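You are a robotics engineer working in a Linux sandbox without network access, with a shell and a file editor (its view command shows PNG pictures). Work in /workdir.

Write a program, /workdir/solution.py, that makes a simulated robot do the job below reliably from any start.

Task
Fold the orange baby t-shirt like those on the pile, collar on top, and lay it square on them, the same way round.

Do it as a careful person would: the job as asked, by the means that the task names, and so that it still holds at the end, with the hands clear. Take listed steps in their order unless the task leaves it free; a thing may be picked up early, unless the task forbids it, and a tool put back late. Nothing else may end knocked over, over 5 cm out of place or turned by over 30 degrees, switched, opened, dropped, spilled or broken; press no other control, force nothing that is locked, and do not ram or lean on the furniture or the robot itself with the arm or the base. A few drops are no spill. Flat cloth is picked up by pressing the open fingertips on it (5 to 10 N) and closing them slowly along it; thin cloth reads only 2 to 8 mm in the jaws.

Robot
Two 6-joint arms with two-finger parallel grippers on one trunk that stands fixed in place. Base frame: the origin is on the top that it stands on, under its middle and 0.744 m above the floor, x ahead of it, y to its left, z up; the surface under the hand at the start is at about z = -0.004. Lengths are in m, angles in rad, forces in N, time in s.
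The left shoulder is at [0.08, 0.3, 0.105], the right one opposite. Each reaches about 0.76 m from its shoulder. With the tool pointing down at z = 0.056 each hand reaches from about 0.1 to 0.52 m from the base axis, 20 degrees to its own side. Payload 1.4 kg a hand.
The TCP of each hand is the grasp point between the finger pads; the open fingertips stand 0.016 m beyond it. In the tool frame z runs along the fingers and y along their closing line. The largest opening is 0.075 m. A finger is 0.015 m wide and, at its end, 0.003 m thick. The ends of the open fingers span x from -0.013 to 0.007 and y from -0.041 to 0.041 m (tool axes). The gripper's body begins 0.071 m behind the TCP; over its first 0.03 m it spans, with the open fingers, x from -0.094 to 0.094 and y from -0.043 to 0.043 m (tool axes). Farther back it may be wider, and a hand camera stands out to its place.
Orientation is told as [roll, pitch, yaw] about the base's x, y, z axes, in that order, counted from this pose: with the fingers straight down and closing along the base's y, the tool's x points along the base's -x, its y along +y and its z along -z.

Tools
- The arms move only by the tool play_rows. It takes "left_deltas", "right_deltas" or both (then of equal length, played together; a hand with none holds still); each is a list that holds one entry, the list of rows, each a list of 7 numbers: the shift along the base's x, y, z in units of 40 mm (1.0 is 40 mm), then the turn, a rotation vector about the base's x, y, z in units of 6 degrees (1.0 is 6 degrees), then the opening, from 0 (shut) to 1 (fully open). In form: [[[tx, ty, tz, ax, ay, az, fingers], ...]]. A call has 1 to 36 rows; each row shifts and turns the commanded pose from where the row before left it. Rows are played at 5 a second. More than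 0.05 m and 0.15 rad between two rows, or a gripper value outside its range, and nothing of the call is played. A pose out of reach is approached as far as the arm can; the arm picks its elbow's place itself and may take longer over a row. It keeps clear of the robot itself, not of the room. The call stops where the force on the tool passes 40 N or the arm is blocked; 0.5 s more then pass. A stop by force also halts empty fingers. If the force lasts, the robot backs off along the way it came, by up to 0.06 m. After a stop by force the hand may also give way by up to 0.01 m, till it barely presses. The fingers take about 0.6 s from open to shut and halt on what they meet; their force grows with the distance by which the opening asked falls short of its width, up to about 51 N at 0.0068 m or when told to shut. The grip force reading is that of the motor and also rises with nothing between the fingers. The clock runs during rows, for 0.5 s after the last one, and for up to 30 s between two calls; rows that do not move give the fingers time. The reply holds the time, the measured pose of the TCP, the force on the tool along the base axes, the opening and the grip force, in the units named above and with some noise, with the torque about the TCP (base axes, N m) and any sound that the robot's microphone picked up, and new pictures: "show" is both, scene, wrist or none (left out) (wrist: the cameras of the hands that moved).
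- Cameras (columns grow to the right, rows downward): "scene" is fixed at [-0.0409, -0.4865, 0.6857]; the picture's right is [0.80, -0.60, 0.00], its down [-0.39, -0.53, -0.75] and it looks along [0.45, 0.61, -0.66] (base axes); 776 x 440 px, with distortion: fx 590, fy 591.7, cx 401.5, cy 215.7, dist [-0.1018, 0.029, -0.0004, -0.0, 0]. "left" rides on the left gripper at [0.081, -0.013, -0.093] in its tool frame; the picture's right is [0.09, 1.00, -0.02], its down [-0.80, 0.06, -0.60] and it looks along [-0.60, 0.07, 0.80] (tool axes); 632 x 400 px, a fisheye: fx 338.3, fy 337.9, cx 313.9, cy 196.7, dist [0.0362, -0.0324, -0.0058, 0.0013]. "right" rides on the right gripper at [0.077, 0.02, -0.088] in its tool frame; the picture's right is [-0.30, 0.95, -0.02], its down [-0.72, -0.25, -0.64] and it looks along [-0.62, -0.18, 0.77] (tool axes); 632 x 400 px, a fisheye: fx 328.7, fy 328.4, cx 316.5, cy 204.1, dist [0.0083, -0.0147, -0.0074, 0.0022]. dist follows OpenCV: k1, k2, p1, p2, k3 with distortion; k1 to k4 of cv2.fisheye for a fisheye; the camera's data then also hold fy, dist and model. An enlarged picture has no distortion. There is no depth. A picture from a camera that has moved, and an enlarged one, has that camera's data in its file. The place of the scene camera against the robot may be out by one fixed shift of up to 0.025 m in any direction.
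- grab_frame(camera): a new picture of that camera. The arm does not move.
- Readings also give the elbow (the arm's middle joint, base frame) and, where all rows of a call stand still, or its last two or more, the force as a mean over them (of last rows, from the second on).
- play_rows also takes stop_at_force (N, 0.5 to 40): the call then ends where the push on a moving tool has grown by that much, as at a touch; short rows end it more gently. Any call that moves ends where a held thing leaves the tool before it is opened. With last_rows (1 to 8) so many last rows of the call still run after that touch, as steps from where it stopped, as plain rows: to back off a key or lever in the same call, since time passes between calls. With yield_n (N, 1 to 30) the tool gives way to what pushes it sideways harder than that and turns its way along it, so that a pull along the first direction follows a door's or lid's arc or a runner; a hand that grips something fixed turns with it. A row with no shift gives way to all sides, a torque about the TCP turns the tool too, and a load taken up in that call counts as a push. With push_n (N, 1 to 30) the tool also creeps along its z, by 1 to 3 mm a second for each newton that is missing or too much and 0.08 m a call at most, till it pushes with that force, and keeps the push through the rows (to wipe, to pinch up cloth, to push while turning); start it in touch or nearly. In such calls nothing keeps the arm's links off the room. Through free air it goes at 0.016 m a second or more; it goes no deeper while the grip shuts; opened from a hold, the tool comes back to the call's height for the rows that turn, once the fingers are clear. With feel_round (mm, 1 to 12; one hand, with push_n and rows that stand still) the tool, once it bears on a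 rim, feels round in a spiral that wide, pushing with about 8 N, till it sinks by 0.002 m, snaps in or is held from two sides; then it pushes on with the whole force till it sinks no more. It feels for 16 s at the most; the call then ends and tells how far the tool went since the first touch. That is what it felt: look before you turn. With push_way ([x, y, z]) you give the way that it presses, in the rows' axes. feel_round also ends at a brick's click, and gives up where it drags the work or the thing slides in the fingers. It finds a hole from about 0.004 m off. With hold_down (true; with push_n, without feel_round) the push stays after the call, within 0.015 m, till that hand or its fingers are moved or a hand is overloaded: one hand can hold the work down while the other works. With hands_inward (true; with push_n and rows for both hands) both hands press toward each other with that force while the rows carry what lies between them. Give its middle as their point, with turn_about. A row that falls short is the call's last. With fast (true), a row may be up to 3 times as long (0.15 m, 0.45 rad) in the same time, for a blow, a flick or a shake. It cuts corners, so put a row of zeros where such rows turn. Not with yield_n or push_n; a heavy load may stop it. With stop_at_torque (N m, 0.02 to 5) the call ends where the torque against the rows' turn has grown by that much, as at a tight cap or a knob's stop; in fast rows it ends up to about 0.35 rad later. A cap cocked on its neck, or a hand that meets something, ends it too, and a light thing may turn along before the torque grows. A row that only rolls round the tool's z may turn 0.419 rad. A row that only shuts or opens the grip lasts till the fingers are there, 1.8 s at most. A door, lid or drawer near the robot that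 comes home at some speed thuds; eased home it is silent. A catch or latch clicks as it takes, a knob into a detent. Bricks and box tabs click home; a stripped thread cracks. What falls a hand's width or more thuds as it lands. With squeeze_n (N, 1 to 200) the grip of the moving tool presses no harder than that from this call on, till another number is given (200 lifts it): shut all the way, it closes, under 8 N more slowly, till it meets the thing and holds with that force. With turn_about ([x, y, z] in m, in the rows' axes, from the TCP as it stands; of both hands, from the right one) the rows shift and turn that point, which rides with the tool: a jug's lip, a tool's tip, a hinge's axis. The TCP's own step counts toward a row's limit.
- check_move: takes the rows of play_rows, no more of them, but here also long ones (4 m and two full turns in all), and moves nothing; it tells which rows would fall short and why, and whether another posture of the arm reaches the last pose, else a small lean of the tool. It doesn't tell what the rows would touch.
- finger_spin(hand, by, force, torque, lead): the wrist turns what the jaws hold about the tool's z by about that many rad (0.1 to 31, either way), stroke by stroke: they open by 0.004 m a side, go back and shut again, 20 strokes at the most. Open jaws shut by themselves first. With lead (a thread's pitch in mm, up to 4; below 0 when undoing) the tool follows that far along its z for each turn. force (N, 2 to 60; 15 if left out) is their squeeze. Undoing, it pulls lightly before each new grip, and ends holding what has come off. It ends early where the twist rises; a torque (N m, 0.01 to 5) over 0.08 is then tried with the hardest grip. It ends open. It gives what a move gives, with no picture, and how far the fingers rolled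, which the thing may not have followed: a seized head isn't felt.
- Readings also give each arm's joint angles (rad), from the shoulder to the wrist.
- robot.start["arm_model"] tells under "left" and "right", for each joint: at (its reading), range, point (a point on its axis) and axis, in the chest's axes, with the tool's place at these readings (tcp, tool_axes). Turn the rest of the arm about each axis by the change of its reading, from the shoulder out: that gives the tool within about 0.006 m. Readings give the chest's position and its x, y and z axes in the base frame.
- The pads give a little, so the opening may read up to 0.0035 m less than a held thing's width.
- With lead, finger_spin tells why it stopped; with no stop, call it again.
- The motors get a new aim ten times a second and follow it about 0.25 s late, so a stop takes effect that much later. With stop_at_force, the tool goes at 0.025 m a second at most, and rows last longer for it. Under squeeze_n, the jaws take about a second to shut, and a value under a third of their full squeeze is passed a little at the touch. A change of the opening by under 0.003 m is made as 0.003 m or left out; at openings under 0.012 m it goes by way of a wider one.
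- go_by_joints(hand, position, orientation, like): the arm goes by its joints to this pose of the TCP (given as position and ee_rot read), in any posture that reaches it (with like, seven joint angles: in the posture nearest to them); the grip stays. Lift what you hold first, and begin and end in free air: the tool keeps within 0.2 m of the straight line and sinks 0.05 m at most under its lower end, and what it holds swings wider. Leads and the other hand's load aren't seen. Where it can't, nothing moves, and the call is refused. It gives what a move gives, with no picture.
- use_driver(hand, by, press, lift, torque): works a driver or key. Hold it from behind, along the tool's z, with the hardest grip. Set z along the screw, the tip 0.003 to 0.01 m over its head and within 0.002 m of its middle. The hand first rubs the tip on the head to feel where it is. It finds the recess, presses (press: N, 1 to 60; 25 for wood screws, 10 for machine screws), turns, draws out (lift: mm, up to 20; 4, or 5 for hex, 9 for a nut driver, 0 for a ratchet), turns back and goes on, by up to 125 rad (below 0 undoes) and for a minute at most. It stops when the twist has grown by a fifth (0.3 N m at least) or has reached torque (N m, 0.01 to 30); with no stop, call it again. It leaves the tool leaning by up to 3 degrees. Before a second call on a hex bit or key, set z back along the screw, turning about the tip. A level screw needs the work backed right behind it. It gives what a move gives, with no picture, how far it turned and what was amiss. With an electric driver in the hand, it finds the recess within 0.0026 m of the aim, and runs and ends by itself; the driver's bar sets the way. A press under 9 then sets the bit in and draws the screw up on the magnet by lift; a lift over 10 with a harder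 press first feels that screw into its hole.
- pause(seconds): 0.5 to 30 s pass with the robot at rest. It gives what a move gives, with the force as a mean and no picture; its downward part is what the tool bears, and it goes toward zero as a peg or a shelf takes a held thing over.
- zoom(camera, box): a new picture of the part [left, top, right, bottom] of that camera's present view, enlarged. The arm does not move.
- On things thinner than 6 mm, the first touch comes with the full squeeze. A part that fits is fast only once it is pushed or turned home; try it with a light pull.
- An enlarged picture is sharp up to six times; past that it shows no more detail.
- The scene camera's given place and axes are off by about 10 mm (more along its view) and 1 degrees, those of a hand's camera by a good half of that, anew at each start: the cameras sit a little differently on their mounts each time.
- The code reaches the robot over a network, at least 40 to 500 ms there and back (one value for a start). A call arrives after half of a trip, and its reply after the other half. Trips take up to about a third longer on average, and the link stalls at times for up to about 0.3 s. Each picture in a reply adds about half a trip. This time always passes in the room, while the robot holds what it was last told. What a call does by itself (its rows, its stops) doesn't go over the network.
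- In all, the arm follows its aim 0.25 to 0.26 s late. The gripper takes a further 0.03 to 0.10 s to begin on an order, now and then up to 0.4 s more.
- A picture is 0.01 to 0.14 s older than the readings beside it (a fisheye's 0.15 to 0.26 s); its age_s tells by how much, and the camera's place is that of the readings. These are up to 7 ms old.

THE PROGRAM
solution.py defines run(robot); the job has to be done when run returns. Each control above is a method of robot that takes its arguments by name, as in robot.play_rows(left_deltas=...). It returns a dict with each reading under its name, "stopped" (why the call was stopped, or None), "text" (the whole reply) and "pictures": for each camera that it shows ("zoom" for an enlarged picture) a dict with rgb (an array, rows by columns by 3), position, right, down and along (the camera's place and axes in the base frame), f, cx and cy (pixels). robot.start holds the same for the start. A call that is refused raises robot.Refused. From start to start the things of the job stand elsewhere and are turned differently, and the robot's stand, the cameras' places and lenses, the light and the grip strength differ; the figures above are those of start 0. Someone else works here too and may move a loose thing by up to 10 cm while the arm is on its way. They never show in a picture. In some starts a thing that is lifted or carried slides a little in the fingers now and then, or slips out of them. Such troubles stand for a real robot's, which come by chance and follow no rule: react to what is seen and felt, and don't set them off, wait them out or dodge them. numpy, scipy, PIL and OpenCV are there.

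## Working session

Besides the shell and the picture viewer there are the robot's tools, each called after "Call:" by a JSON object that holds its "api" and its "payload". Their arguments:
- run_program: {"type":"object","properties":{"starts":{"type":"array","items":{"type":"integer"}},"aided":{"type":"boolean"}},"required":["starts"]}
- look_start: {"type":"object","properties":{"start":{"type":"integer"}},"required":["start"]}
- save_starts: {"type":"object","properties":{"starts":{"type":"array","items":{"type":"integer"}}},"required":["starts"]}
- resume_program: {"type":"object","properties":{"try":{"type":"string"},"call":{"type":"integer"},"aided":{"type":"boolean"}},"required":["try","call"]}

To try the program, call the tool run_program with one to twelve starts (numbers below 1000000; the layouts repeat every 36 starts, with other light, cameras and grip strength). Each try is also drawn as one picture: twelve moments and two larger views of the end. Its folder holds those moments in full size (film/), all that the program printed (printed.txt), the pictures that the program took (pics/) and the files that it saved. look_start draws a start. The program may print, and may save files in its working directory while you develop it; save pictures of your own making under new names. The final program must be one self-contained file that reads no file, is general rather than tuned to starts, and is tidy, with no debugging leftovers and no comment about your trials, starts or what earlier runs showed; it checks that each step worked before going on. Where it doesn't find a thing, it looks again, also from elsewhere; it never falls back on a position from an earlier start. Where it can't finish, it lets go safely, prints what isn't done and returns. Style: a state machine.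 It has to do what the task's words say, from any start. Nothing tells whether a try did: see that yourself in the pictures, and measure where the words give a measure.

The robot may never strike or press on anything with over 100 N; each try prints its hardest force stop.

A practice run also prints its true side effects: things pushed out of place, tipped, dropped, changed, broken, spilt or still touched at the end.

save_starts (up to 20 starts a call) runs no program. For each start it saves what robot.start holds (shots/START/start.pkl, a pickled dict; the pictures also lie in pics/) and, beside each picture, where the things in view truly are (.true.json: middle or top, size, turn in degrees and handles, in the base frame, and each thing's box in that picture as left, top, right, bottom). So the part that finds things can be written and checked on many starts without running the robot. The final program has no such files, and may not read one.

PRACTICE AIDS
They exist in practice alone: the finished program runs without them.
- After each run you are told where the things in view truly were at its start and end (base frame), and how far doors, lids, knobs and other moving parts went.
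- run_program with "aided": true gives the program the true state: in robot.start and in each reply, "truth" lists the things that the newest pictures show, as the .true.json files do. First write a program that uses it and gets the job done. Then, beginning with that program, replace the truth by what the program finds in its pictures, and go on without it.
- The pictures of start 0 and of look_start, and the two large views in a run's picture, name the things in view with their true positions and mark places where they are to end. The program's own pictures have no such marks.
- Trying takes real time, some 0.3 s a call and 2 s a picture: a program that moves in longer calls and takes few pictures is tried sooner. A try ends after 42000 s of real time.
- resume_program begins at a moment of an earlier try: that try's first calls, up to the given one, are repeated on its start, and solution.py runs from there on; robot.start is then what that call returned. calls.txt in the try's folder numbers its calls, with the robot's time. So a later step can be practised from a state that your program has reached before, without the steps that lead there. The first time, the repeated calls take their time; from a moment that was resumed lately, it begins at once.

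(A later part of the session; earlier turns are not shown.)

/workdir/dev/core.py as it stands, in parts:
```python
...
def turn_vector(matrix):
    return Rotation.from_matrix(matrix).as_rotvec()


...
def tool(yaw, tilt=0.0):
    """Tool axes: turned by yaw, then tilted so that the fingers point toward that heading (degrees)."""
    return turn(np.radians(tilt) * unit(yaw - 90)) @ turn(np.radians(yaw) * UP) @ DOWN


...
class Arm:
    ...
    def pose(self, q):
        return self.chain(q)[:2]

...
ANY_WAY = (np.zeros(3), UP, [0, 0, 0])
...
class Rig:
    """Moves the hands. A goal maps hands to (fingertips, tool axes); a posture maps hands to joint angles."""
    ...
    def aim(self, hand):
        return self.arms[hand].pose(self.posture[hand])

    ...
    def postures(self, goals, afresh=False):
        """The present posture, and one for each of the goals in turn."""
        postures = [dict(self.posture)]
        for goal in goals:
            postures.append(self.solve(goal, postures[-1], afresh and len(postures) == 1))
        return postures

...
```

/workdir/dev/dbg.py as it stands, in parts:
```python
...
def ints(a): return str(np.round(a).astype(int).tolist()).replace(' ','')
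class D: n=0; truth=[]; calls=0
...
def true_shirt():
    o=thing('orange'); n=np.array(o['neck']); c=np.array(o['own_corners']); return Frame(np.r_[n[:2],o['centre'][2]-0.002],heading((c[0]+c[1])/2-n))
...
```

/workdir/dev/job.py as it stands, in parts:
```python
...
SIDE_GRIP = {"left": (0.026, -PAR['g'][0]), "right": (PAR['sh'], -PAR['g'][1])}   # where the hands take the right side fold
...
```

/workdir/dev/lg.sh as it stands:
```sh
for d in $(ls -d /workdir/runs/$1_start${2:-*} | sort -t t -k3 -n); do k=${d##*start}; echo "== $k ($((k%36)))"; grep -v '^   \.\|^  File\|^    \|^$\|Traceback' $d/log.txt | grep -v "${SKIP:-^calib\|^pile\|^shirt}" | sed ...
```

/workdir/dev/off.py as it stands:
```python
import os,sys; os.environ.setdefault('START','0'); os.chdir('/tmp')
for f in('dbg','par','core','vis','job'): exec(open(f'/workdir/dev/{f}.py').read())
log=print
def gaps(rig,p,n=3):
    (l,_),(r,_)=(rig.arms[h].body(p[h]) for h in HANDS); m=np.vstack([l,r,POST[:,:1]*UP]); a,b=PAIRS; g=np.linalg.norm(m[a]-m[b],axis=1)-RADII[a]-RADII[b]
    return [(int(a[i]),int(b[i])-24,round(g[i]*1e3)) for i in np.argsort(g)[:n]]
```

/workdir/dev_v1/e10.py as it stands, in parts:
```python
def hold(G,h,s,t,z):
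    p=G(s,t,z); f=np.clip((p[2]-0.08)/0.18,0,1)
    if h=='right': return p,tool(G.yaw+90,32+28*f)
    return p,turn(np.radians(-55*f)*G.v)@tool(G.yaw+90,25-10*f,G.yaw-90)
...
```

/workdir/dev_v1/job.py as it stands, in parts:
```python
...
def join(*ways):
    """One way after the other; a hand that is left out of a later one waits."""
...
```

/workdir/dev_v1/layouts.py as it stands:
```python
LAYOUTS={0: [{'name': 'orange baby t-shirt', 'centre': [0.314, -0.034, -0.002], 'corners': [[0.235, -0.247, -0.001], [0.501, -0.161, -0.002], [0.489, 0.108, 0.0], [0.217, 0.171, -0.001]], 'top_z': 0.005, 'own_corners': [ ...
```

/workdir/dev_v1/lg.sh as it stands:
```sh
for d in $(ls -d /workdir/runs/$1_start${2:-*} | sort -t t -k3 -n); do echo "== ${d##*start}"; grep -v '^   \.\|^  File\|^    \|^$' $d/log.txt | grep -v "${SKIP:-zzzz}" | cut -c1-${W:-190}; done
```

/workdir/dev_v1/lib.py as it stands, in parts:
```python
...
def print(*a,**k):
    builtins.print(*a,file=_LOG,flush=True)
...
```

Call:
{"api": "run_program", "payload": {"starts": [113,128,118,119,132,126,124,127,129,123,134,130], "aided": true}}

```text
start 113: the program ran to its end; ended at 130 s after 79 calls; force stops 0; side effects: none; picture: runs/040_start113/film.png
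truly, at the start (base frame, m): orange baby t-shirt middle [0.323, 0.02, -0.003], its own corners (two of the hem, then the upper outer ends) [[0.506, -0.113, -0.003], [0.503, 0.156, -0.001], [0.233, 0.229, -0.002], [0.237, -0.189, -0.002]], the middle of its top edge [0.162, 0.019, -0.003], 100% lying open; folded blue baby t-shirt middle [0.248, 0.405, 0.045], turned 122.0 degrees; folded yellow baby t-shirt middle [0.248, 0.399, 0.025], turned 123.0 degrees; folded green baby t-shirt middle [0.25, 0.406, 0.005], turned 120.0 degrees
truly, at the end (base frame, m): orange baby t-shirt middle [0.267, 0.413, 0.069], its own corners (two of the hem, then the upper outer ends) [[0.262, 0.3, 0.048], [0.202, 0.438, 0.056], [0.266, 0.385, 0.06], [0.221, 0.393, 0.064]], the middle of its top edge [0.179, 0.382, 0.057], 32% lying open; folded blue baby t-shirt middle [0.248, 0.405, 0.045], turned 122.0 degrees; folded yellow baby t-shirt middle [0.248, 0.399, 0.025], turned 123.0 degrees; folded green baby t-shirt middle [0.25, 0.406, 0.005], turned 120.0 degrees

start 128: the program ran to its end; ended at 151 s after 80 calls; force stops 0; side effects: none; picture: runs/040_start128/film.png
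truly, at the start (base frame, m): orange baby t-shirt middle [0.323, -0.058, -0.008], its own corners (two of the hem, then the upper outer ends) [[0.522, -0.166, -0.008], [0.484, 0.101, -0.006], [0.206, 0.137, -0.007], [0.265, -0.277, -0.007]], the middle of its top edge [0.163, -0.081, -0.008], 100% lying open; folded blue baby t-shirt middle [0.281, 0.366, 0.04], turned 119.0 degrees; folded yellow baby t-shirt middle [0.282, 0.363, 0.02], turned 120.0 degrees
truly, at the end (base frame, m): orange baby t-shirt middle [0.3, 0.37, 0.063], its own corners (two of the hem, then the upper outer ends) [[0.27, 0.294, 0.057], [0.207, 0.375, 0.058], [0.278, 0.342, 0.055], [0.258, 0.364, 0.059]], the middle of its top edge [0.215, 0.335, 0.052], 29% lying open; folded blue baby t-shirt middle [0.281, 0.366, 0.04], turned 119.0 degrees; folded yellow baby t-shirt middle [0.282, 0.363, 0.02], turned 120.0 degrees; folded green baby t-shirt middle [0.283, 0.369, 0.0], turned 117.0 degrees

start 118: the program ran to its end; ended at 163 s after 79 calls; force stops 0; side effects: none; picture: runs/040_start118/film.png
truly, at the start (base frame, m): orange baby t-shirt middle [0.322, 0.086, -0.008], its own corners (two of the hem, then the upper outer ends) [[0.503, -0.05, -0.008], [0.505, 0.219, -0.006], [0.236, 0.295, -0.007], [0.233, -0.123, -0.007]], the middle of its top edge [0.161, 0.087, -0.008], 100% lying open; folded blue baby t-shirt middle [0.473, 0.412, 0.04], turned 48.0 degrees; folded yellow baby t-shirt middle [0.469, 0.411, 0.02], turned 50.0 degrees; folded green baby t-shirt middle [0.477, 0.41, 0.0], turned 47.0 degrees
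truly, at the end (base frame, m): orange baby t-shirt middle [0.475, 0.401, 0.062], its own corners (two of the hem, then the upper outer ends) [[0.372, 0.37, 0.037], [0.497, 0.51, 0.058], [0.448, 0.4, 0.055], [0.439, 0.442, 0.058]], the middle of its top edge [0.403, 0.472, 0.049], 34% lying open; folded blue baby t-shirt middle [0.473, 0.412, 0.04], turned 48.0 degrees; folded yellow baby t-shirt middle [0.469, 0.411, 0.02], turned 50.0 degrees; folded green baby t-shirt middle [0.477, 0.41, 0.0], turned 47.0 degrees

start 119: the program ran to its end; ended at 134 s after 83 calls; force stops 0; side effects: none; picture: runs/040_start119/film.png
truly, at the start (base frame, m): orange baby t-shirt middle [0.373, 0.111, -0.004], its own corners (two of the hem, then the upper outer ends) [[0.553, -0.027, -0.005], [0.557, 0.242, -0.002], [0.289, 0.322, -0.004], [0.282, -0.096, -0.004]], the middle of its top edge [0.212, 0.114, -0.005], 100% lying open; folded blue baby t-shirt middle [0.328, 0.557, 0.043], turned 51.0 degrees; folded yellow baby t-shirt middle [0.324, 0.555, 0.023], turned 52.0 degrees; folded green baby t-shirt middle [0.332, 0.555, 0.003], turned 49.0 degrees
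truly, at the end (base frame, m): orange baby t-shirt middle [0.342, 0.558, 0.065], its own corners (two of the hem, then the upper outer ends) [[0.244, 0.528, 0.057], [0.351, 0.666, 0.024], [0.315, 0.571, 0.058], [0.312, 0.604, 0.063]], the middle of its top edge [0.284, 0.604, 0.058], 31% lying open; folded blue baby t-shirt middle [0.328, 0.557, 0.043], turned 51.0 degrees; folded yellow baby t-shirt middle [0.324, 0.555, 0.023], turned 52.0 degrees; folded green baby t-shirt middle [0.332, 0.555, 0.003], turned 49.0 degrees

start 132: the program ran to its end; ended at 162 s after 79 calls; force stops 0; side effects: none; picture: runs/040_start132/film.png
truly, at the start (base frame, m): orange baby t-shirt middle [0.258, 0.062, -0.001], its own corners (two of the hem, then the upper outer ends) [[0.361, -0.139, -0.001], [0.48, 0.102, 0.001], [0.272, 0.289, 0.0], [0.086, -0.086, 0.0]], the middle of its top edge [0.113, 0.134, -0.002], 100% lying open; folded blue baby t-shirt middle [0.559, 0.287, 0.047], turned 16.0 degrees; folded yellow baby t-shirt middle [0.555, 0.288, 0.027], turned 17.0 degrees; folded green baby t-shirt middle [0.562, 0.283, 0.007], turned 15.0 degrees
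truly, at the end (base frame, m): orange baby t-shirt middle [0.562, 0.265, 0.069], its own corners (two of the hem, then the upper outer ends) [[0.498, 0.319, 0.069], [0.618, 0.347, 0.066], [0.522, 0.26, 0.067], [0.569, 0.319, 0.066]], the middle of its top edge [0.526, 0.36, 0.059], 33% lying open; folded blue baby t-shirt middle [0.559, 0.287, 0.047], turned 16.0 degrees; folded yellow baby t-shirt middle [0.555, 0.288, 0.027], turned 17.0 degrees; folded green baby t-shirt middle [0.562, 0.283, 0.007], turned 15.0 degrees

start 126: the program ran to its end; ended at 144 s after 80 calls; force stops 0; side effects: none; picture: runs/040_start126/film.png
truly, at the start (base frame, m): orange baby t-shirt middle [0.266, 0.055, 0.0], its own corners (two of the hem, then the upper outer ends) [[0.425, -0.106, 0.0], [0.466, 0.16, 0.002], [0.211, 0.275, 0.001], [0.147, -0.138, 0.001]], the middle of its top edge [0.107, 0.08, 0.0], 100% lying open; folded blue baby t-shirt middle [0.204, 0.494, 0.048], turned 57.0 degrees; folded yellow baby t-shirt middle [0.201, 0.492, 0.028], turned 58.0 degrees; folded green baby t-shirt middle [0.209, 0.493, 0.008], turned 56.0 degrees
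truly, at the end (base frame, m): orange baby t-shirt middle [0.224, 0.494, 0.074], its own corners (two of the hem, then the upper outer ends) [[0.233, 0.434, 0.059], [0.175, 0.566, 0.071], [0.189, 0.534, 0.079], [0.189, 0.46, 0.059]], the middle of its top edge [0.16, 0.547, 0.07], 30% lying open; folded blue baby t-shirt middle [0.204, 0.494, 0.048], turned 57.0 degrees; folded yellow baby t-shirt middle [0.201, 0.492, 0.028], turned 58.0 degrees; folded green baby t-shirt middle [0.209, 0.493, 0.008], turned 56.0 degrees

start 124: the program ran to its end; ended at 130 s after 79 calls; force stops 0; side effects: none; picture: runs/040_start124/film.png
truly, at the start (base frame, m): orange baby t-shirt middle [0.243, 0.023, -0.002], its own corners (two of the hem, then the upper outer ends) [[0.369, -0.165, -0.002], [0.46, 0.088, 0.0], [0.231, 0.249, -0.001], [0.09, -0.144, -0.001]], the middle of its top edge [0.092, 0.077, -0.003], 100% lying open; folded blue baby t-shirt middle [0.258, 0.385, 0.046], turned 50.0 degrees; folded yellow baby t-shirt middle [0.254, 0.383, 0.026], turned 51.0 degrees; folded green baby t-shirt middle [0.262, 0.383, 0.006], turned 48.0 degrees
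truly, at the end (base frame, m): orange baby t-shirt middle [0.271, 0.378, 0.07], its own corners (two of the hem, then the upper outer ends) [[0.22, 0.38, 0.057], [0.277, 0.491, 0.044], [0.243, 0.382, 0.073], [0.216, 0.396, 0.071]], the middle of its top edge [0.208, 0.427, 0.064], 30% lying open; folded blue baby t-shirt middle [0.258, 0.385, 0.046], turned 50.0 degrees; folded yellow baby t-shirt middle [0.254, 0.383, 0.026], turned 51.0 degrees; folded green baby t-shirt middle [0.262, 0.383, 0.006], turned 48.0 degrees

start 127: the program ran to its end; ended at 133 s after 80 calls; force stops 0; side effects: none; picture: runs/040_start127/film.png
truly, at the start (base frame, m): orange baby t-shirt middle [0.302, 0.106, -0.004], its own corners (two of the hem, then the upper outer ends) [[0.496, -0.012, -0.004], [0.471, 0.256, -0.002], [0.196, 0.307, -0.003], [0.234, -0.11, -0.003]], the middle of its top edge [0.142, 0.092, -0.004], 100% lying open; folded blue baby t-shirt middle [0.353, 0.526, 0.044], turned 70.0 degrees; folded yellow baby t-shirt middle [0.35, 0.531, 0.024], turned 72.0 degrees; folded green baby t-shirt middle [0.357, 0.535, 0.004], turned 69.0 degrees
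truly, at the end (base frame, m): orange baby t-shirt middle [0.376, 0.529, 0.07], its own corners (two of the hem, then the upper outer ends) [[0.358, 0.489, 0.055], [0.324, 0.584, 0.06], [0.339, 0.545, 0.072], [0.315, 0.538, 0.066]], the middle of its top edge [0.309, 0.558, 0.056], 28% lying open; folded blue baby t-shirt middle [0.353, 0.526, 0.044], turned 70.0 degrees; folded yellow baby t-shirt middle [0.35, 0.531, 0.024], turned 72.0 degrees; folded green baby t-shirt middle [0.357, 0.535, 0.004], turned 69.0 degrees

start 129: the program ran to its end; ended at 124 s after 79 calls; force stops 0; side effects: none; picture: runs/040_start129/film.png
truly, at the start (base frame, m): orange baby t-shirt middle [0.286, 0.005, -0.002], its own corners (two of the hem, then the upper outer ends) [[0.41, -0.185, -0.002], [0.503, 0.068, 0.0], [0.276, 0.231, -0.001], [0.132, -0.161, -0.001]], the middle of its top edge [0.135, 0.06, -0.002], 100% lying open; folded blue baby t-shirt middle [0.246, 0.398, 0.046], turned 108.0 degrees; folded yellow baby t-shirt middle [0.244, 0.388, 0.026], turned 110.0 degrees; folded green baby t-shirt middle [0.247, 0.396, 0.006], turned 107.0 degrees
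truly, at the end (base frame, m): orange baby t-shirt middle [0.262, 0.407, 0.07], its own corners (two of the hem, then the upper outer ends) [[0.207, 0.333, 0.062], [0.179, 0.487, 0.054], [0.208, 0.392, 0.062], [0.211, 0.4, 0.068]], the middle of its top edge [0.176, 0.377, 0.058], 32% lying open; folded blue baby t-shirt middle [0.246, 0.398, 0.046], turned 108.0 degrees; folded yellow baby t-shirt middle [0.244, 0.388, 0.026], turned 110.0 degrees; folded green baby t-shirt middle [0.247, 0.396, 0.006], turned 107.0 degrees

start 123: the program ran to its end; ended at 136 s after 79 calls; force stops 0; side effects: none; picture: runs/040_start123/film.png
truly, at the start (base frame, m): orange baby t-shirt middle [0.321, 0.013, -0.001], its own corners (two of the hem, then the upper outer ends) [[0.544, -0.024, -0.001], [0.422, 0.216, 0.001], [0.148, 0.16, 0.0], [0.337, -0.213, 0.0]], the middle of its top edge [0.177, -0.059, -0.001], 100% lying open; folded blue baby t-shirt middle [0.257, 0.374, 0.047], turned 61.0 degrees; folded yellow baby t-shirt middle [0.253, 0.373, 0.027], turned 62.0 degrees; folded green baby t-shirt middle [0.261, 0.374, 0.007], turned 59.0 degrees
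truly, at the end (base frame, m): orange baby t-shirt middle [0.278, 0.373, 0.074], its own corners (two of the hem, then the upper outer ends) [[0.202, 0.379, 0.067], [0.23, 0.436, 0.065], [0.249, 0.364, 0.07], [0.258, 0.388, 0.078]], the middle of its top edge [0.191, 0.419, 0.074], 30% lying open; folded blue baby t-shirt middle [0.257, 0.374, 0.047], turned 61.0 degrees; folded yellow baby t-shirt middle [0.253, 0.373, 0.027], turned 62.0 degrees; folded green baby t-shirt middle [0.261, 0.374, 0.007], turned 59.0 degrees

start 134: the program ran to its end; ended at 142 s after 80 calls; force stops 0; side effects: none; picture: runs/040_start134/film.png
truly, at the start (base frame, m): orange baby t-shirt middle [0.306, 0.033, -0.002], its own corners (two of the hem, then the upper outer ends) [[0.521, -0.039, -0.002], [0.438, 0.217, 0.0], [0.159, 0.205, -0.001], [0.287, -0.192, -0.001]], the middle of its top edge [0.153, -0.016, -0.002], 100% lying open; folded blue baby t-shirt middle [0.251, 0.464, 0.046], turned 82.0 degrees; folded yellow baby t-shirt middle [0.246, 0.469, 0.026], turned 83.0 degrees; folded green baby t-shirt middle [0.253, 0.474, 0.006], turned 81.0 degrees
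truly, at the end (base frame, m): orange baby t-shirt middle [0.254, 0.466, 0.073], its own corners (two of the hem, then the upper outer ends) [[0.251, 0.411, 0.058], [0.205, 0.537, 0.059], [0.215, 0.475, 0.074], [0.19, 0.459, 0.057]], the middle of its top edge [0.17, 0.492, 0.069], 29% lying open; folded blue baby t-shirt middle [0.251, 0.464, 0.046], turned 82.0 degrees; folded yellow baby t-shirt middle [0.246, 0.469, 0.026], turned 83.0 degrees; folded green baby t-shirt middle [0.253, 0.474, 0.006], turned 81.0 degrees

start 130: the program ran to its end; ended at 131 s after 84 calls; force stops 0; side effects: none; picture: runs/040_start130/film.png
truly, at the start (base frame, m): orange baby t-shirt middle [0.255, -0.032, -0.002], its own corners (two of the hem, then the upper outer ends) [[0.466, -0.116, -0.003], [0.397, 0.145, 0.0], [0.117, 0.148, -0.002], [0.224, -0.257, -0.002]], the middle of its top edge [0.1, -0.073, -0.003], 100% lying open; folded blue baby t-shirt middle [0.238, 0.324, 0.045], turned 77.0 degrees; folded yellow baby t-shirt middle [0.234, 0.329, 0.025], turned 78.0 degrees; folded green baby t-shirt middle [0.241, 0.334, 0.005], turned 75.0 degrees
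truly, at the end (base frame, m): orange baby t-shirt middle [0.259, 0.317, 0.069], its own corners (two of the hem, then the upper outer ends) [[0.194, 0.227, -0.003], [0.215, 0.398, 0.057], [0.226, 0.347, 0.069], [0.215, 0.325, 0.063]], the middle of its top edge [0.177, 0.35, 0.06], 32% lying open; folded blue baby t-shirt middle [0.238, 0.324, 0.045], turned 77.0 degrees; folded yellow baby t-shirt middle [0.234, 0.329, 0.025], turned 78.0 degrees; folded green baby t-shirt middle [0.241, 0.334, 0.005], turned 75.0 degrees
```

```bash
cd /workdir && SKIP='^calib\|^pile\|^shirt\|^again\|^laid' bash dev/lg.sh 040; python3 dev/tv.py 6 270 blue 0.012 .15 runs/040_*/*_end_left.pkl
```

```text
== 113 (5)
shut l 3.4 [1,1,-3] [0,-1,0] F 8
shut r 2.9 [-4,-2,2] [-2,-17,-10] F 7
strip [320,158,159,160] [[332,-51],[332,63],[105,-28],[60,24],[2,10]]
way (1,0,0) 10.9 [[-22,-16,-24],[-23,-15,-20],[-1,-1,-20],[0,0,20]]
shut l 6.7 [-5,-2,-2] [1,0,1] F 18
hang [[18,-90,-132],[26,61,-149],[24,-37,-72],[2,-3,-114],[-13,-2,-152]]
end [[45,-96],[67,52],[94,-26],[60,4],[18,17]] top 0.038 mid [109,-3,14] blue [0,0,0,0]
== 118 (10)
shut l 4.3 [0,4,8] [0,-1,0] F 8
shut r 3.8 [-1,-1,1] [2,-21,14] F 10
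strip [327,156,156,155] [[333,-42],[334,58],[102,-30],[67,31],[-1,3]]
way (1,-60,0) 5.4 [[0,0,-74],[0,0,-75],[0,0,-70],[0,1,-60]]
shut l 7.8 [-7,-1,-1] [1,0,2] F 20
hang [[31,-91,-117],[40,63,-134],[27,-25,-68],[5,6,-94],[-8,1,-140]]
end [[42,-99],[41,89],[78,-26],[44,0],[-3,-2]] top 0.037 mid [98,-7,12] blue [0,0,0,0]
== 119 (11)
shut l 3.2 [2,0,6] [0,-1,0] F 9
shut r 2.8 [-2,0,4] [-8,-24,-32] F 7
strip [330,152,153,154] [[319,-45],[331,36],[91,-32],[56,15],[-9,0]]
way (1,-60,0) 7.3 [[0,1,-87],[0,2,-87],[0,0,-84],[0,0,-76]]
shut l 7.0 [-6,0,0] [1,0,2] F 19
hang [[34,-79,-126],[28,88,-126],[15,-6,-82],[0,16,-97],[-5,-2,-141]]
end [[42,-75],[38,99],[70,3],[47,26],[25,9]] top 0.038 mid [99,10,12] blue [0,0,0,0]
== 123 (15)
shut l 3.8 [0,6,2] [-1,-1,0] F 8
shut r 2.2 [-1,-3,5] [-17,-38,-44] F 9
strip [327,165,157,147] [[278,-27],[304,21],[99,-35],[82,20],[-9,-2]]
way (1,0,0) 6.2 [[11,11,10],[11,8,19],[3,2,26],[0,0,25]]
shut l 8.2 [-6,1,3] [2,0,2] F 19
hang [[14,-31,-132],[6,27,-134],[0,-21,-67],[-20,14,-57],[-58,-1,-128]]
end [[38,-22],[35,41],[87,-13],[83,13],[9,7]] top 0.049 mid [108,9,17] blue [0,0,0,0]
== 124 (16)
shut l 3.0 [3,-1,-1] [0,22,-1] F 8
shut r 3.4 [5,0,-4] [0,22,3] F 6
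strip [330,163,164,165] [[331,-43],[338,36],[95,-26],[71,3],[0,-1]]
way (1,0,0) 10.5 [[19,13,29],[17,8,41],[8,5,39],[1,1,34]]
shut l 6.8 [-5,1,-1] [1,0,1] F 21
hang [[17,-33,-154],[5,83,-150],[8,-8,-89],[6,0,-118],[-22,7,-145]]
end [[63,-28],[35,93],[79,-12],[50,-19],[24,0]] top 0.037 mid [103,3,14] blue [0,0,0,0]
== 126 (18)
shut l 3.3 [0,0,-2] [0,16,-2] F 8
shut r 3.6 [0,1,-5] [0,-1,0] F 8
strip [334,168,160,150] [[337,-39],[339,13],[100,-31],[76,15],[7,3]]
way (1,0,0) 12.0 [[20,16,69],[14,17,75],[8,0,80],[1,1,67]]
shut l 5.4 [-2,-3,-4] [0,0,0] F 19
hang [[50,-63,-183],[0,77,-146],[-4,47,-119],[25,-35,-172],[-23,51,-155]]
end [[146,-35],[25,45],[55,25],[95,-37],[23,20]] top 0.045 mid [106,11,16] blue [0,0,0,0]
== 127 (19)
back=1
shut l 4.6 [1,5,1] [0,-1,0] F 7
shut r 3.8 [0,-4,4] [0,-25,2] F 6
strip [331,158,154,148] [[329,-39],[334,13],[91,-29],[67,16],[-2,3]]
way (1,0,0) 14.2 [[18,12,45],[17,7,54],[12,9,45],[5,5,42]]
shut l 7.0 [-2,-4,-2] [1,0,1] F 19
hang [[36,-42,-153],[17,47,-144],[17,11,-103],[-2,17,-116],[-17,13,-150]]
end [[106,-33],[42,45],[69,13],[49,-2],[37,15]] top 0.039 mid [110,11,16] blue [0,0,0,0]
== 128 (20)
shut l 4.7 [-2,1,-7] [-1,9,3] F 5
shut r 3.1 [-2,-5,-4] [2,-16,26] F 9
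strip [322,144,138,129] [[341,-22],[341,56],[101,-25],[70,20],[8,18]]
way (-1,0,0) 2.8 [[4,3,-28],[4,3,-24],[0,0,0],[0,0,22]]
shut l 7.4 [-8,3,1] [-2,0,-2] F 21
hang [[18,-56,-136],[25,38,-146],[20,-15,-97],[9,16,-95],[-13,13,-150]]
end [[44,-58],[29,44],[75,-20],[68,9],[16,5]] top 0.039 mid [108,-6,13] blue [0,0,0,0]
== 129 (21)
shut l 3.4 [-2,1,4] [0,13,-1] F 9
shut r 3.4 [1,-2,2] [0,0,0] F 6
strip [327,162,155,144] [[327,-24],[330,23],[75,-25],[54,25],[-4,0]]
way (1,0,0) 7.8 [[-17,-11,-23],[-18,-10,-19],[0,0,-10],[0,0,24]]
shut l 7.2 [-3,-4,-2] [1,0,1] F 18
hang [[8,-38,-133],[18,84,-129],[8,0,-103],[-8,22,-104],[-22,1,-143]]
end [[32,-50],[53,105],[51,6],[56,13],[16,2]] top 0.036 mid [107,4,14] blue [0,0,0,0]
== 130 (22)
no sight right -25 None
 chk left hand would fall short: row 2 (row 2: the arm would meet the robot's body; short by 0.01 m and 0.052 rad; no clear posture reaches the last pose from here; it do
shut l 4.0 [2,4,-3] [0,1,9] F 8
shut r 2.8 [-3,-4,-4] [3,-13,27] F 6
strip [319,151,152,153] [[341,-44],[339,72],[95,-40],[82,16],[4,8]]
way (1,0,0) 5.3 [[-13,-4,-24],[-14,-1,-21],[0,0,-9],[0,0,25]]
shut l 6.8 [-5,1,-1] [1,0,1] F 19
hang [[19,-102,-144],[8,72,-153],[26,24,-110],[0,5,-105],[-28,9,-150]]
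 chk left hand would fall short: row 6 (row 6: joint 4 at its end (1 is at the shoulder); short by 0.019 m and 0.489 rad; another posture of the arm reaches the last pose
end [[68,-104],[50,67],[72,20],[66,-4],[24,12]] top 0.038 mid [111,-2,14] blue [0,0,0,0]
== 132 (24)
shut l 3.2 [2,0,3] [0,-1,0] F 6
shut r 2.9 [0,-1,1] [0,0,0] F 6
strip [337,161,159,156] [[325,-32],[326,24],[83,-43],[55,35],[-9,-4]]
way (1,-60,0) 6.3 [[0,0,-79],[0,0,-79],[0,0,-76],[0,0,-71]]
shut l 6.7 [-9,3,1] [2,0,2] F 19
hang [[33,-57,-121],[34,45,-128],[14,-49,-43],[2,11,-80],[-1,-20,-130]]
end [[41,-50],[48,73],[105,-43],[61,18],[10,-12]] top 0.04 mid [111,-3,12] blue [0,0,0,0]
== 134 (26)
shut l 3.1 [0,5,1] [-1,-1,0] F 8
shut r 2.2 [-3,-4,3] [-2,-18,22] F 6
strip [329,152,147,139] [[329,-20],[337,36],[99,-46],[61,7],[-1,5]]
way (1,0,0) 6.6 [[11,10,22],[11,7,32],[4,3,34],[0,0,25]]
shut l 7.7 [-4,-1,-1] [1,0,2] F 19
hang [[21,-58,-158],[19,57,-151],[12,1,-105],[2,27,-107],[-25,9,-150]]
end [[96,-52],[33,66],[52,6],[29,-13],[5,16]] top 0.043 mid [92,2,17] blue [0,0,0,0]
```

View /workdir/dev/m.png

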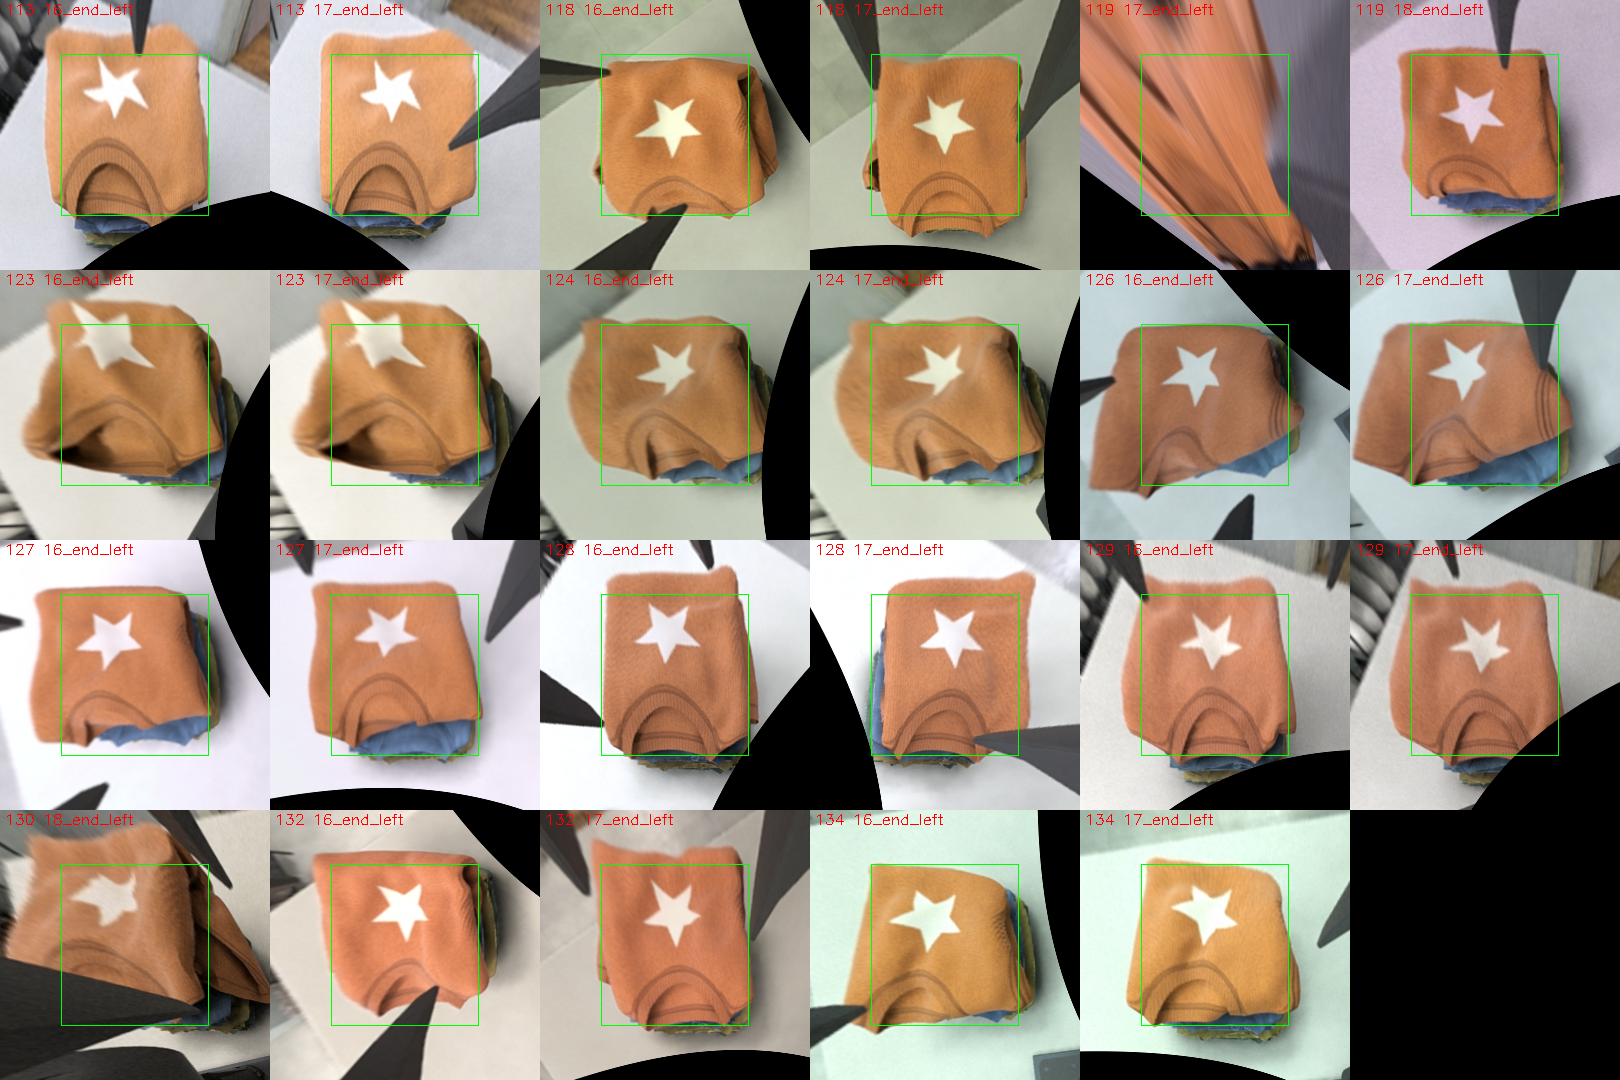

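```bash
cd /workdir && cat dev/feas4.py && python3 - <<'E'
import pickle,numpy as np
s=pickle.load(open('/workdir/shots/0/start.pkl','rb')); print(np.degrees(s['arm_model']['left']['range']).round())
E
nproc; which gcc g++ cc; python3 -c "import mujoco" 
```

```text
exec(open('/workdir/dev/off.py').read()); exec(open('/workdir/dev/layouts.py').read())
class R:
    def check_move(**k): return dict(text='')
for k in map(int,sys.argv[1:]) if sys.argv[1:] else range(36):
    R.start=pickle.load(open(f'/workdir/shots/{k}/start.pkl','rb')); D.truth=LAYOUTS[k]; j=Job(R); j.pile=true_pile(); j.rig.table=true_shirt().origin[2]
    j.strip=Frame([*STRIP_PLACE[:2],j.rig.table],STRIP_PLACE[2]); print(k,end=' '); j.choose_way()
[[-148.  173.]
 [ -88.  118.]
 [   0.    0.]
 [   2.  175.]
 [ -88.   88.]
 [   2.  178.]
 [-118.  118.]]
2which: no gcc in (/usr/local/sbin:/usr/local/bin:/usr/sbin:/usr/bin:/sbin:/bin)
which: no g++ in (/usr/local/sbin:/usr/local/bin:/usr/sbin:/usr/bin:/sbin:/bin)
which: no cc in (/usr/local/sbin:/usr/local/bin:/usr/sbin:/usr/bin:/sbin:/bin)
```

```bash
cd /workdir && cat dev/feas3.py && python3 dev/feas3.py 2>&1 | cut -c1-150 | head -40
```

```text
exec(open('/workdir/dev/off.py').read()); exec(open('/workdir/dev/layouts.py').read())
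class R: pass
for k in range(36):
    R.start=pickle.load(open(f'/workdir/shots/{k}/start.pkl','rb')); D.truth=LAYOUTS[k]; rig=Rig(R); shirt=true_shirt(); rig.table=shirt.origin[2]
    lay=Frame([*STRIP_PLACE[:2],rig.table],STRIP_PLACE[2])
    def go(goals):
        ps=rig.postures(goals)[1:]; rig.posture=ps[-1]
        return [[(round(np.linalg.norm(rig.arms[h].pose(p[h])[0]-g[h][0])*1e3),round(np.degrees(np.linalg.norm(turn_vector(rig.arms[h].pose(p[h])[1]@g[h][1].T))))) for h in g] for g,p in zip(goals,ps)]
    go([{"left": (np.array([0.25, 0.18, 0.14]), tool(-10, 10)), "right": (np.array([0.44, -0.34, 0.10]), tool(0, 10))}])
    rig.line['left']=LEVEL_JAWS; a=go([{'left':(shirt(*SIDE_GRIP['left']),tool(shirt.yaw))}]); rig.line['left']=ANY_WAY; rig.line['right']=LEVEL_JAWS
    b=go([{'left':rig.aim('left'),'right':(shirt(*SIDE_GRIP['right'],z),tool(shirt.yaw))} for z in(.06,0)]); rig.line['right']=ANY_WAY
    c=go([{h: (frame(s, t, z), tool(frame.yaw)) for h, (s, _) in SIDE_HOLD.items()} for frame, t, z in ((shirt.toward(lay, 0.5), -0.05, 0.11), (lay, 0, 0.25), (lay, -0.07, 0.315),(lay,.08,.145),(lay,-.07,.012))])
    f=lambda x:' '.join('/'.join(f'{d}' + (f'({e}mm)' if e>2 else '') for e,d in y) for y in x)
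    print(k,f(a),'|',f(b),'|',f(c))
Traceback (most recent call last):
  File "/workdir/dev/feas3.py", line 10, in <module>
    rig.line['left']=LEVEL_JAWS; a=go([{'left':(shirt(*SIDE_GRIP['left']),tool(shirt.yaw))}]); rig.line['left']=ANY_WAY; rig.line['right']=LEVEL_JAWS
    ^^^^^^^^
AttributeError: 'Rig' object has no attribute 'line'
```

```bash
cd /workdir && cat > dev/feas3.py <<'E'
exec(open('/workdir/dev/off.py').read()); exec(open('/workdir/dev/layouts.py').read())
class R: pass
for k in range(36):
  out=[]
  for wy in (.3,2):
    LJ=(np.zeros(3), np.array([0.0, 1.0, 0.0]), [wy, wy, 5])
    R.start=pickle.load(open(f'/workdir/shots/{k}/start.pkl','rb')); D.truth=LAYOUTS[k]; rig=Rig(R); shirt=true_shirt(); rig.table=shirt.origin[2]
    def go(goals):
        ps=rig.postures(goals,afresh=True)[1:]; p=rig.posture=ps[-1]; g=goals[-1]
        return '/'.join(ints(np.degrees(turn_vector(g[h][1].T@rig.arms[h].pose(p[h])[1])))+'!'*int(np.linalg.norm(rig.arms[h].pose(p[h])[0]-g[h][0])>.002) for h in g)
    go([{"left": (np.array([0.25, 0.18, 0.14]), tool(-10, 10)), "right": (np.array([0.44, -0.34, 0.10]), tool(0, 10))}])
    rig.hold['left']=LJ; a=go([{'left':(shirt(*SIDE_GRIP['left']),tool(shirt.yaw))}]); rig.hold['left']=ANY_WAY; rig.hold['right']=LJ
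    b=go([{'left':rig.aim('left'),'right':(shirt(*SIDE_GRIP['right'],z),tool(shirt.yaw))} for z in(.05,0)]); out+=[a,b,gaps(rig,rig.posture,1)[0][2],'|']
  print(k,round(shirt.yaw),*out)
E
python3 dev/feas3.py
```

```text
0 2 [0,0,0] [11,7,-3]/[0,-15,0] 50 | [0,0,0] [11,7,-3]/[0,-15,0] 50 |
1 -11 [0,0,0] [6,1,-2]/[0,-7,0] 37 | [0,0,0] [6,1,-2]/[0,-7,0] 37 |
2 2 [0,0,0] [8,8,-3]/[0,-19,-2] 50 | [0,0,0] [8,8,-3]/[0,-19,0] 50 |
3 14 [0,0,0] [18,2,-3]/[-1,-26,-3] 26 | [0,0,0] [19,2,-4]/[0,-25,0] 28 |
4 -2 [0,0,0] [10,7,-3]/[0,-16,-1] 50 | [0,0,0] [10,7,-3]/[0,-16,0] 50 |
5 0 [0,0,0] [8,8,-2]/[0,-16,-1] 50 | [0,0,0] [8,8,-2]/[0,-16,0] 50 |
6 -6 [0,0,0] [7,7,-2]/[0,-15,-1] 50 | [0,0,0] [7,7,-2]/[0,-15,0] 50 |
7 2 [0,0,0] [9,12,-2]/[0,-13,0] 50 | [0,0,0] [9,12,-2]/[0,-13,0] 50 |
8 -10 [0,0,0] [3,-4,-1]/[-1,-26,-5] 50 | [0,0,0] [4,-5,-1]/[0,-27,0] 50 |
9 -9 [0,0,0] [5,-1,-1]/[-1,-22,-3] 50 | [0,0,0] [6,-1,-2]/[0,-22,0] 50 |
10 0 [0,0,0] [7,8,-2]/[0,-18,-1] 50 | [0,0,0] [7,8,-2]/[0,-18,0] 50 |
11 -1 [0,0,0] [15,-7,-4]/[-1,-28,-5] 50 | [0,0,0] [16,-8,-4]/[0,-29,0] 50 |
12 2 [0,5,20] [18,3,-5]/[0,-12,0] 50 | [3,3,12] [13,7,-3]/[0,-13,0] 50 |
13 2 [0,7,-1] [2,4,-1]/[0,-9,0] 23 | [0,8,0] [2,4,-1]/[0,-8,0] 23 |
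14 -11 [0,18,1] [0,0,0]/[0,0,0] 15 | [0,18,0] [0,0,0]/[0,0,0] 15 |
15 27 [0,0,0] [29,-1,-4]/[-1,-32,-3] 50 | [0,0,0] [30,0,-3]/[0,-32,0] 50 |
16 -20 [0,24,-1] [-6,1,1]/[0,2,1] 15 | [0,24,0] [-6,1,1]/[0,3,0] 15 |
17 -2 [0,0,0] [12,3,-4]/[-1,-20,-2] 50 | [0,0,0] [11,6,-4]/[0,-21,0] 50 |
18 -9 [0,12,-1] [0,0,0]/[0,0,0] 15 | [0,12,0] [0,0,0]/[0,0,0] 15 |
19 5 [0,0,0] [11,6,-3]/[0,-21,-2] 47 | [0,0,0] [12,6,-4]/[0,-21,0] 49 |
20 8 [0,4,2] [17,5,-3]/[0,-16,0] 50 | [0,6,0] [17,5,-2]/[0,-15,0] 50 |
21 -20 [0,8,0] [0,0,0]/[0,0,0] 15 | [0,8,0] [0,0,0]/[0,0,0] 15 |
22 15 [0,4,8] [15,12,-4]/[0,-13,0] 50 | [0,15,0] [13,5,-2]/[0,-10,0] 50 |
23 -9 [0,14,0] [0,0,0]/[0,0,0] 15 | [0,14,0] [0,0,0]/[0,0,0] 15 |
24 -26 [0,0,0] [0,0,0]/[0,0,0] 15 | [0,0,0] [0,0,0]/[0,0,0] 15 |
25 -18 [0,0,0] [0,0,0]/[0,0,0] 22 | [0,0,0] [0,0,0]/[0,0,0] 22 |
26 18 [0,0,0] [17,21,-4]/[2,-18,14] 50 | [0,0,0] [20,1,-1]/[0,-28,0] 50 |
27 16 [0,0,0] [30,-8,-6]/[-2,-34,-6] 50 | [0,0,0] [32,-9,-7]/[0,-35,0] 50 |
28 13 [0,0,0] [11,12,-3]/[0,-15,0] 50 | [0,0,0] [11,12,-3]/[0,-15,0] 50 |
29 0 [0,0,0] [14,-5,-4]/[-1,-27,-5] 50 | [0,0,0] [15,-6,-4]/[0,-28,0] 50 |
30 0 [0,0,0] [9,5,-2]/[0,-15,-1] 28 | [0,0,0] [9,5,-2]/[0,-15,0] 28 |
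31 2 [0,0,0] [8,2,-2]/[-1,-23,-3] 46 | [0,0,0] [10,1,-3]/[0,-24,0] 47 |
32 -6 [0,0,0] [5,4,-2]/[0,-8,0] 34 | [0,0,0] [5,4,-2]/[0,-8,0] 33 |
33 10 [0,0,0] [25,-10,-6]/[-2,-34,-7] 50 | [0,0,0] [27,-12,-7]/[0,-35,0] 49 |
34 6 [0,0,0] [14,6,1]/[0,-21,0] 50 | [0,0,0] [14,6,1]/[0,-21,0] 50 |
35 -6 [0,0,0] [8,2,-2]/[0,-5,0] 20 | [0,0,0] [8,2,-2]/[0,-6,0] 20 |
```

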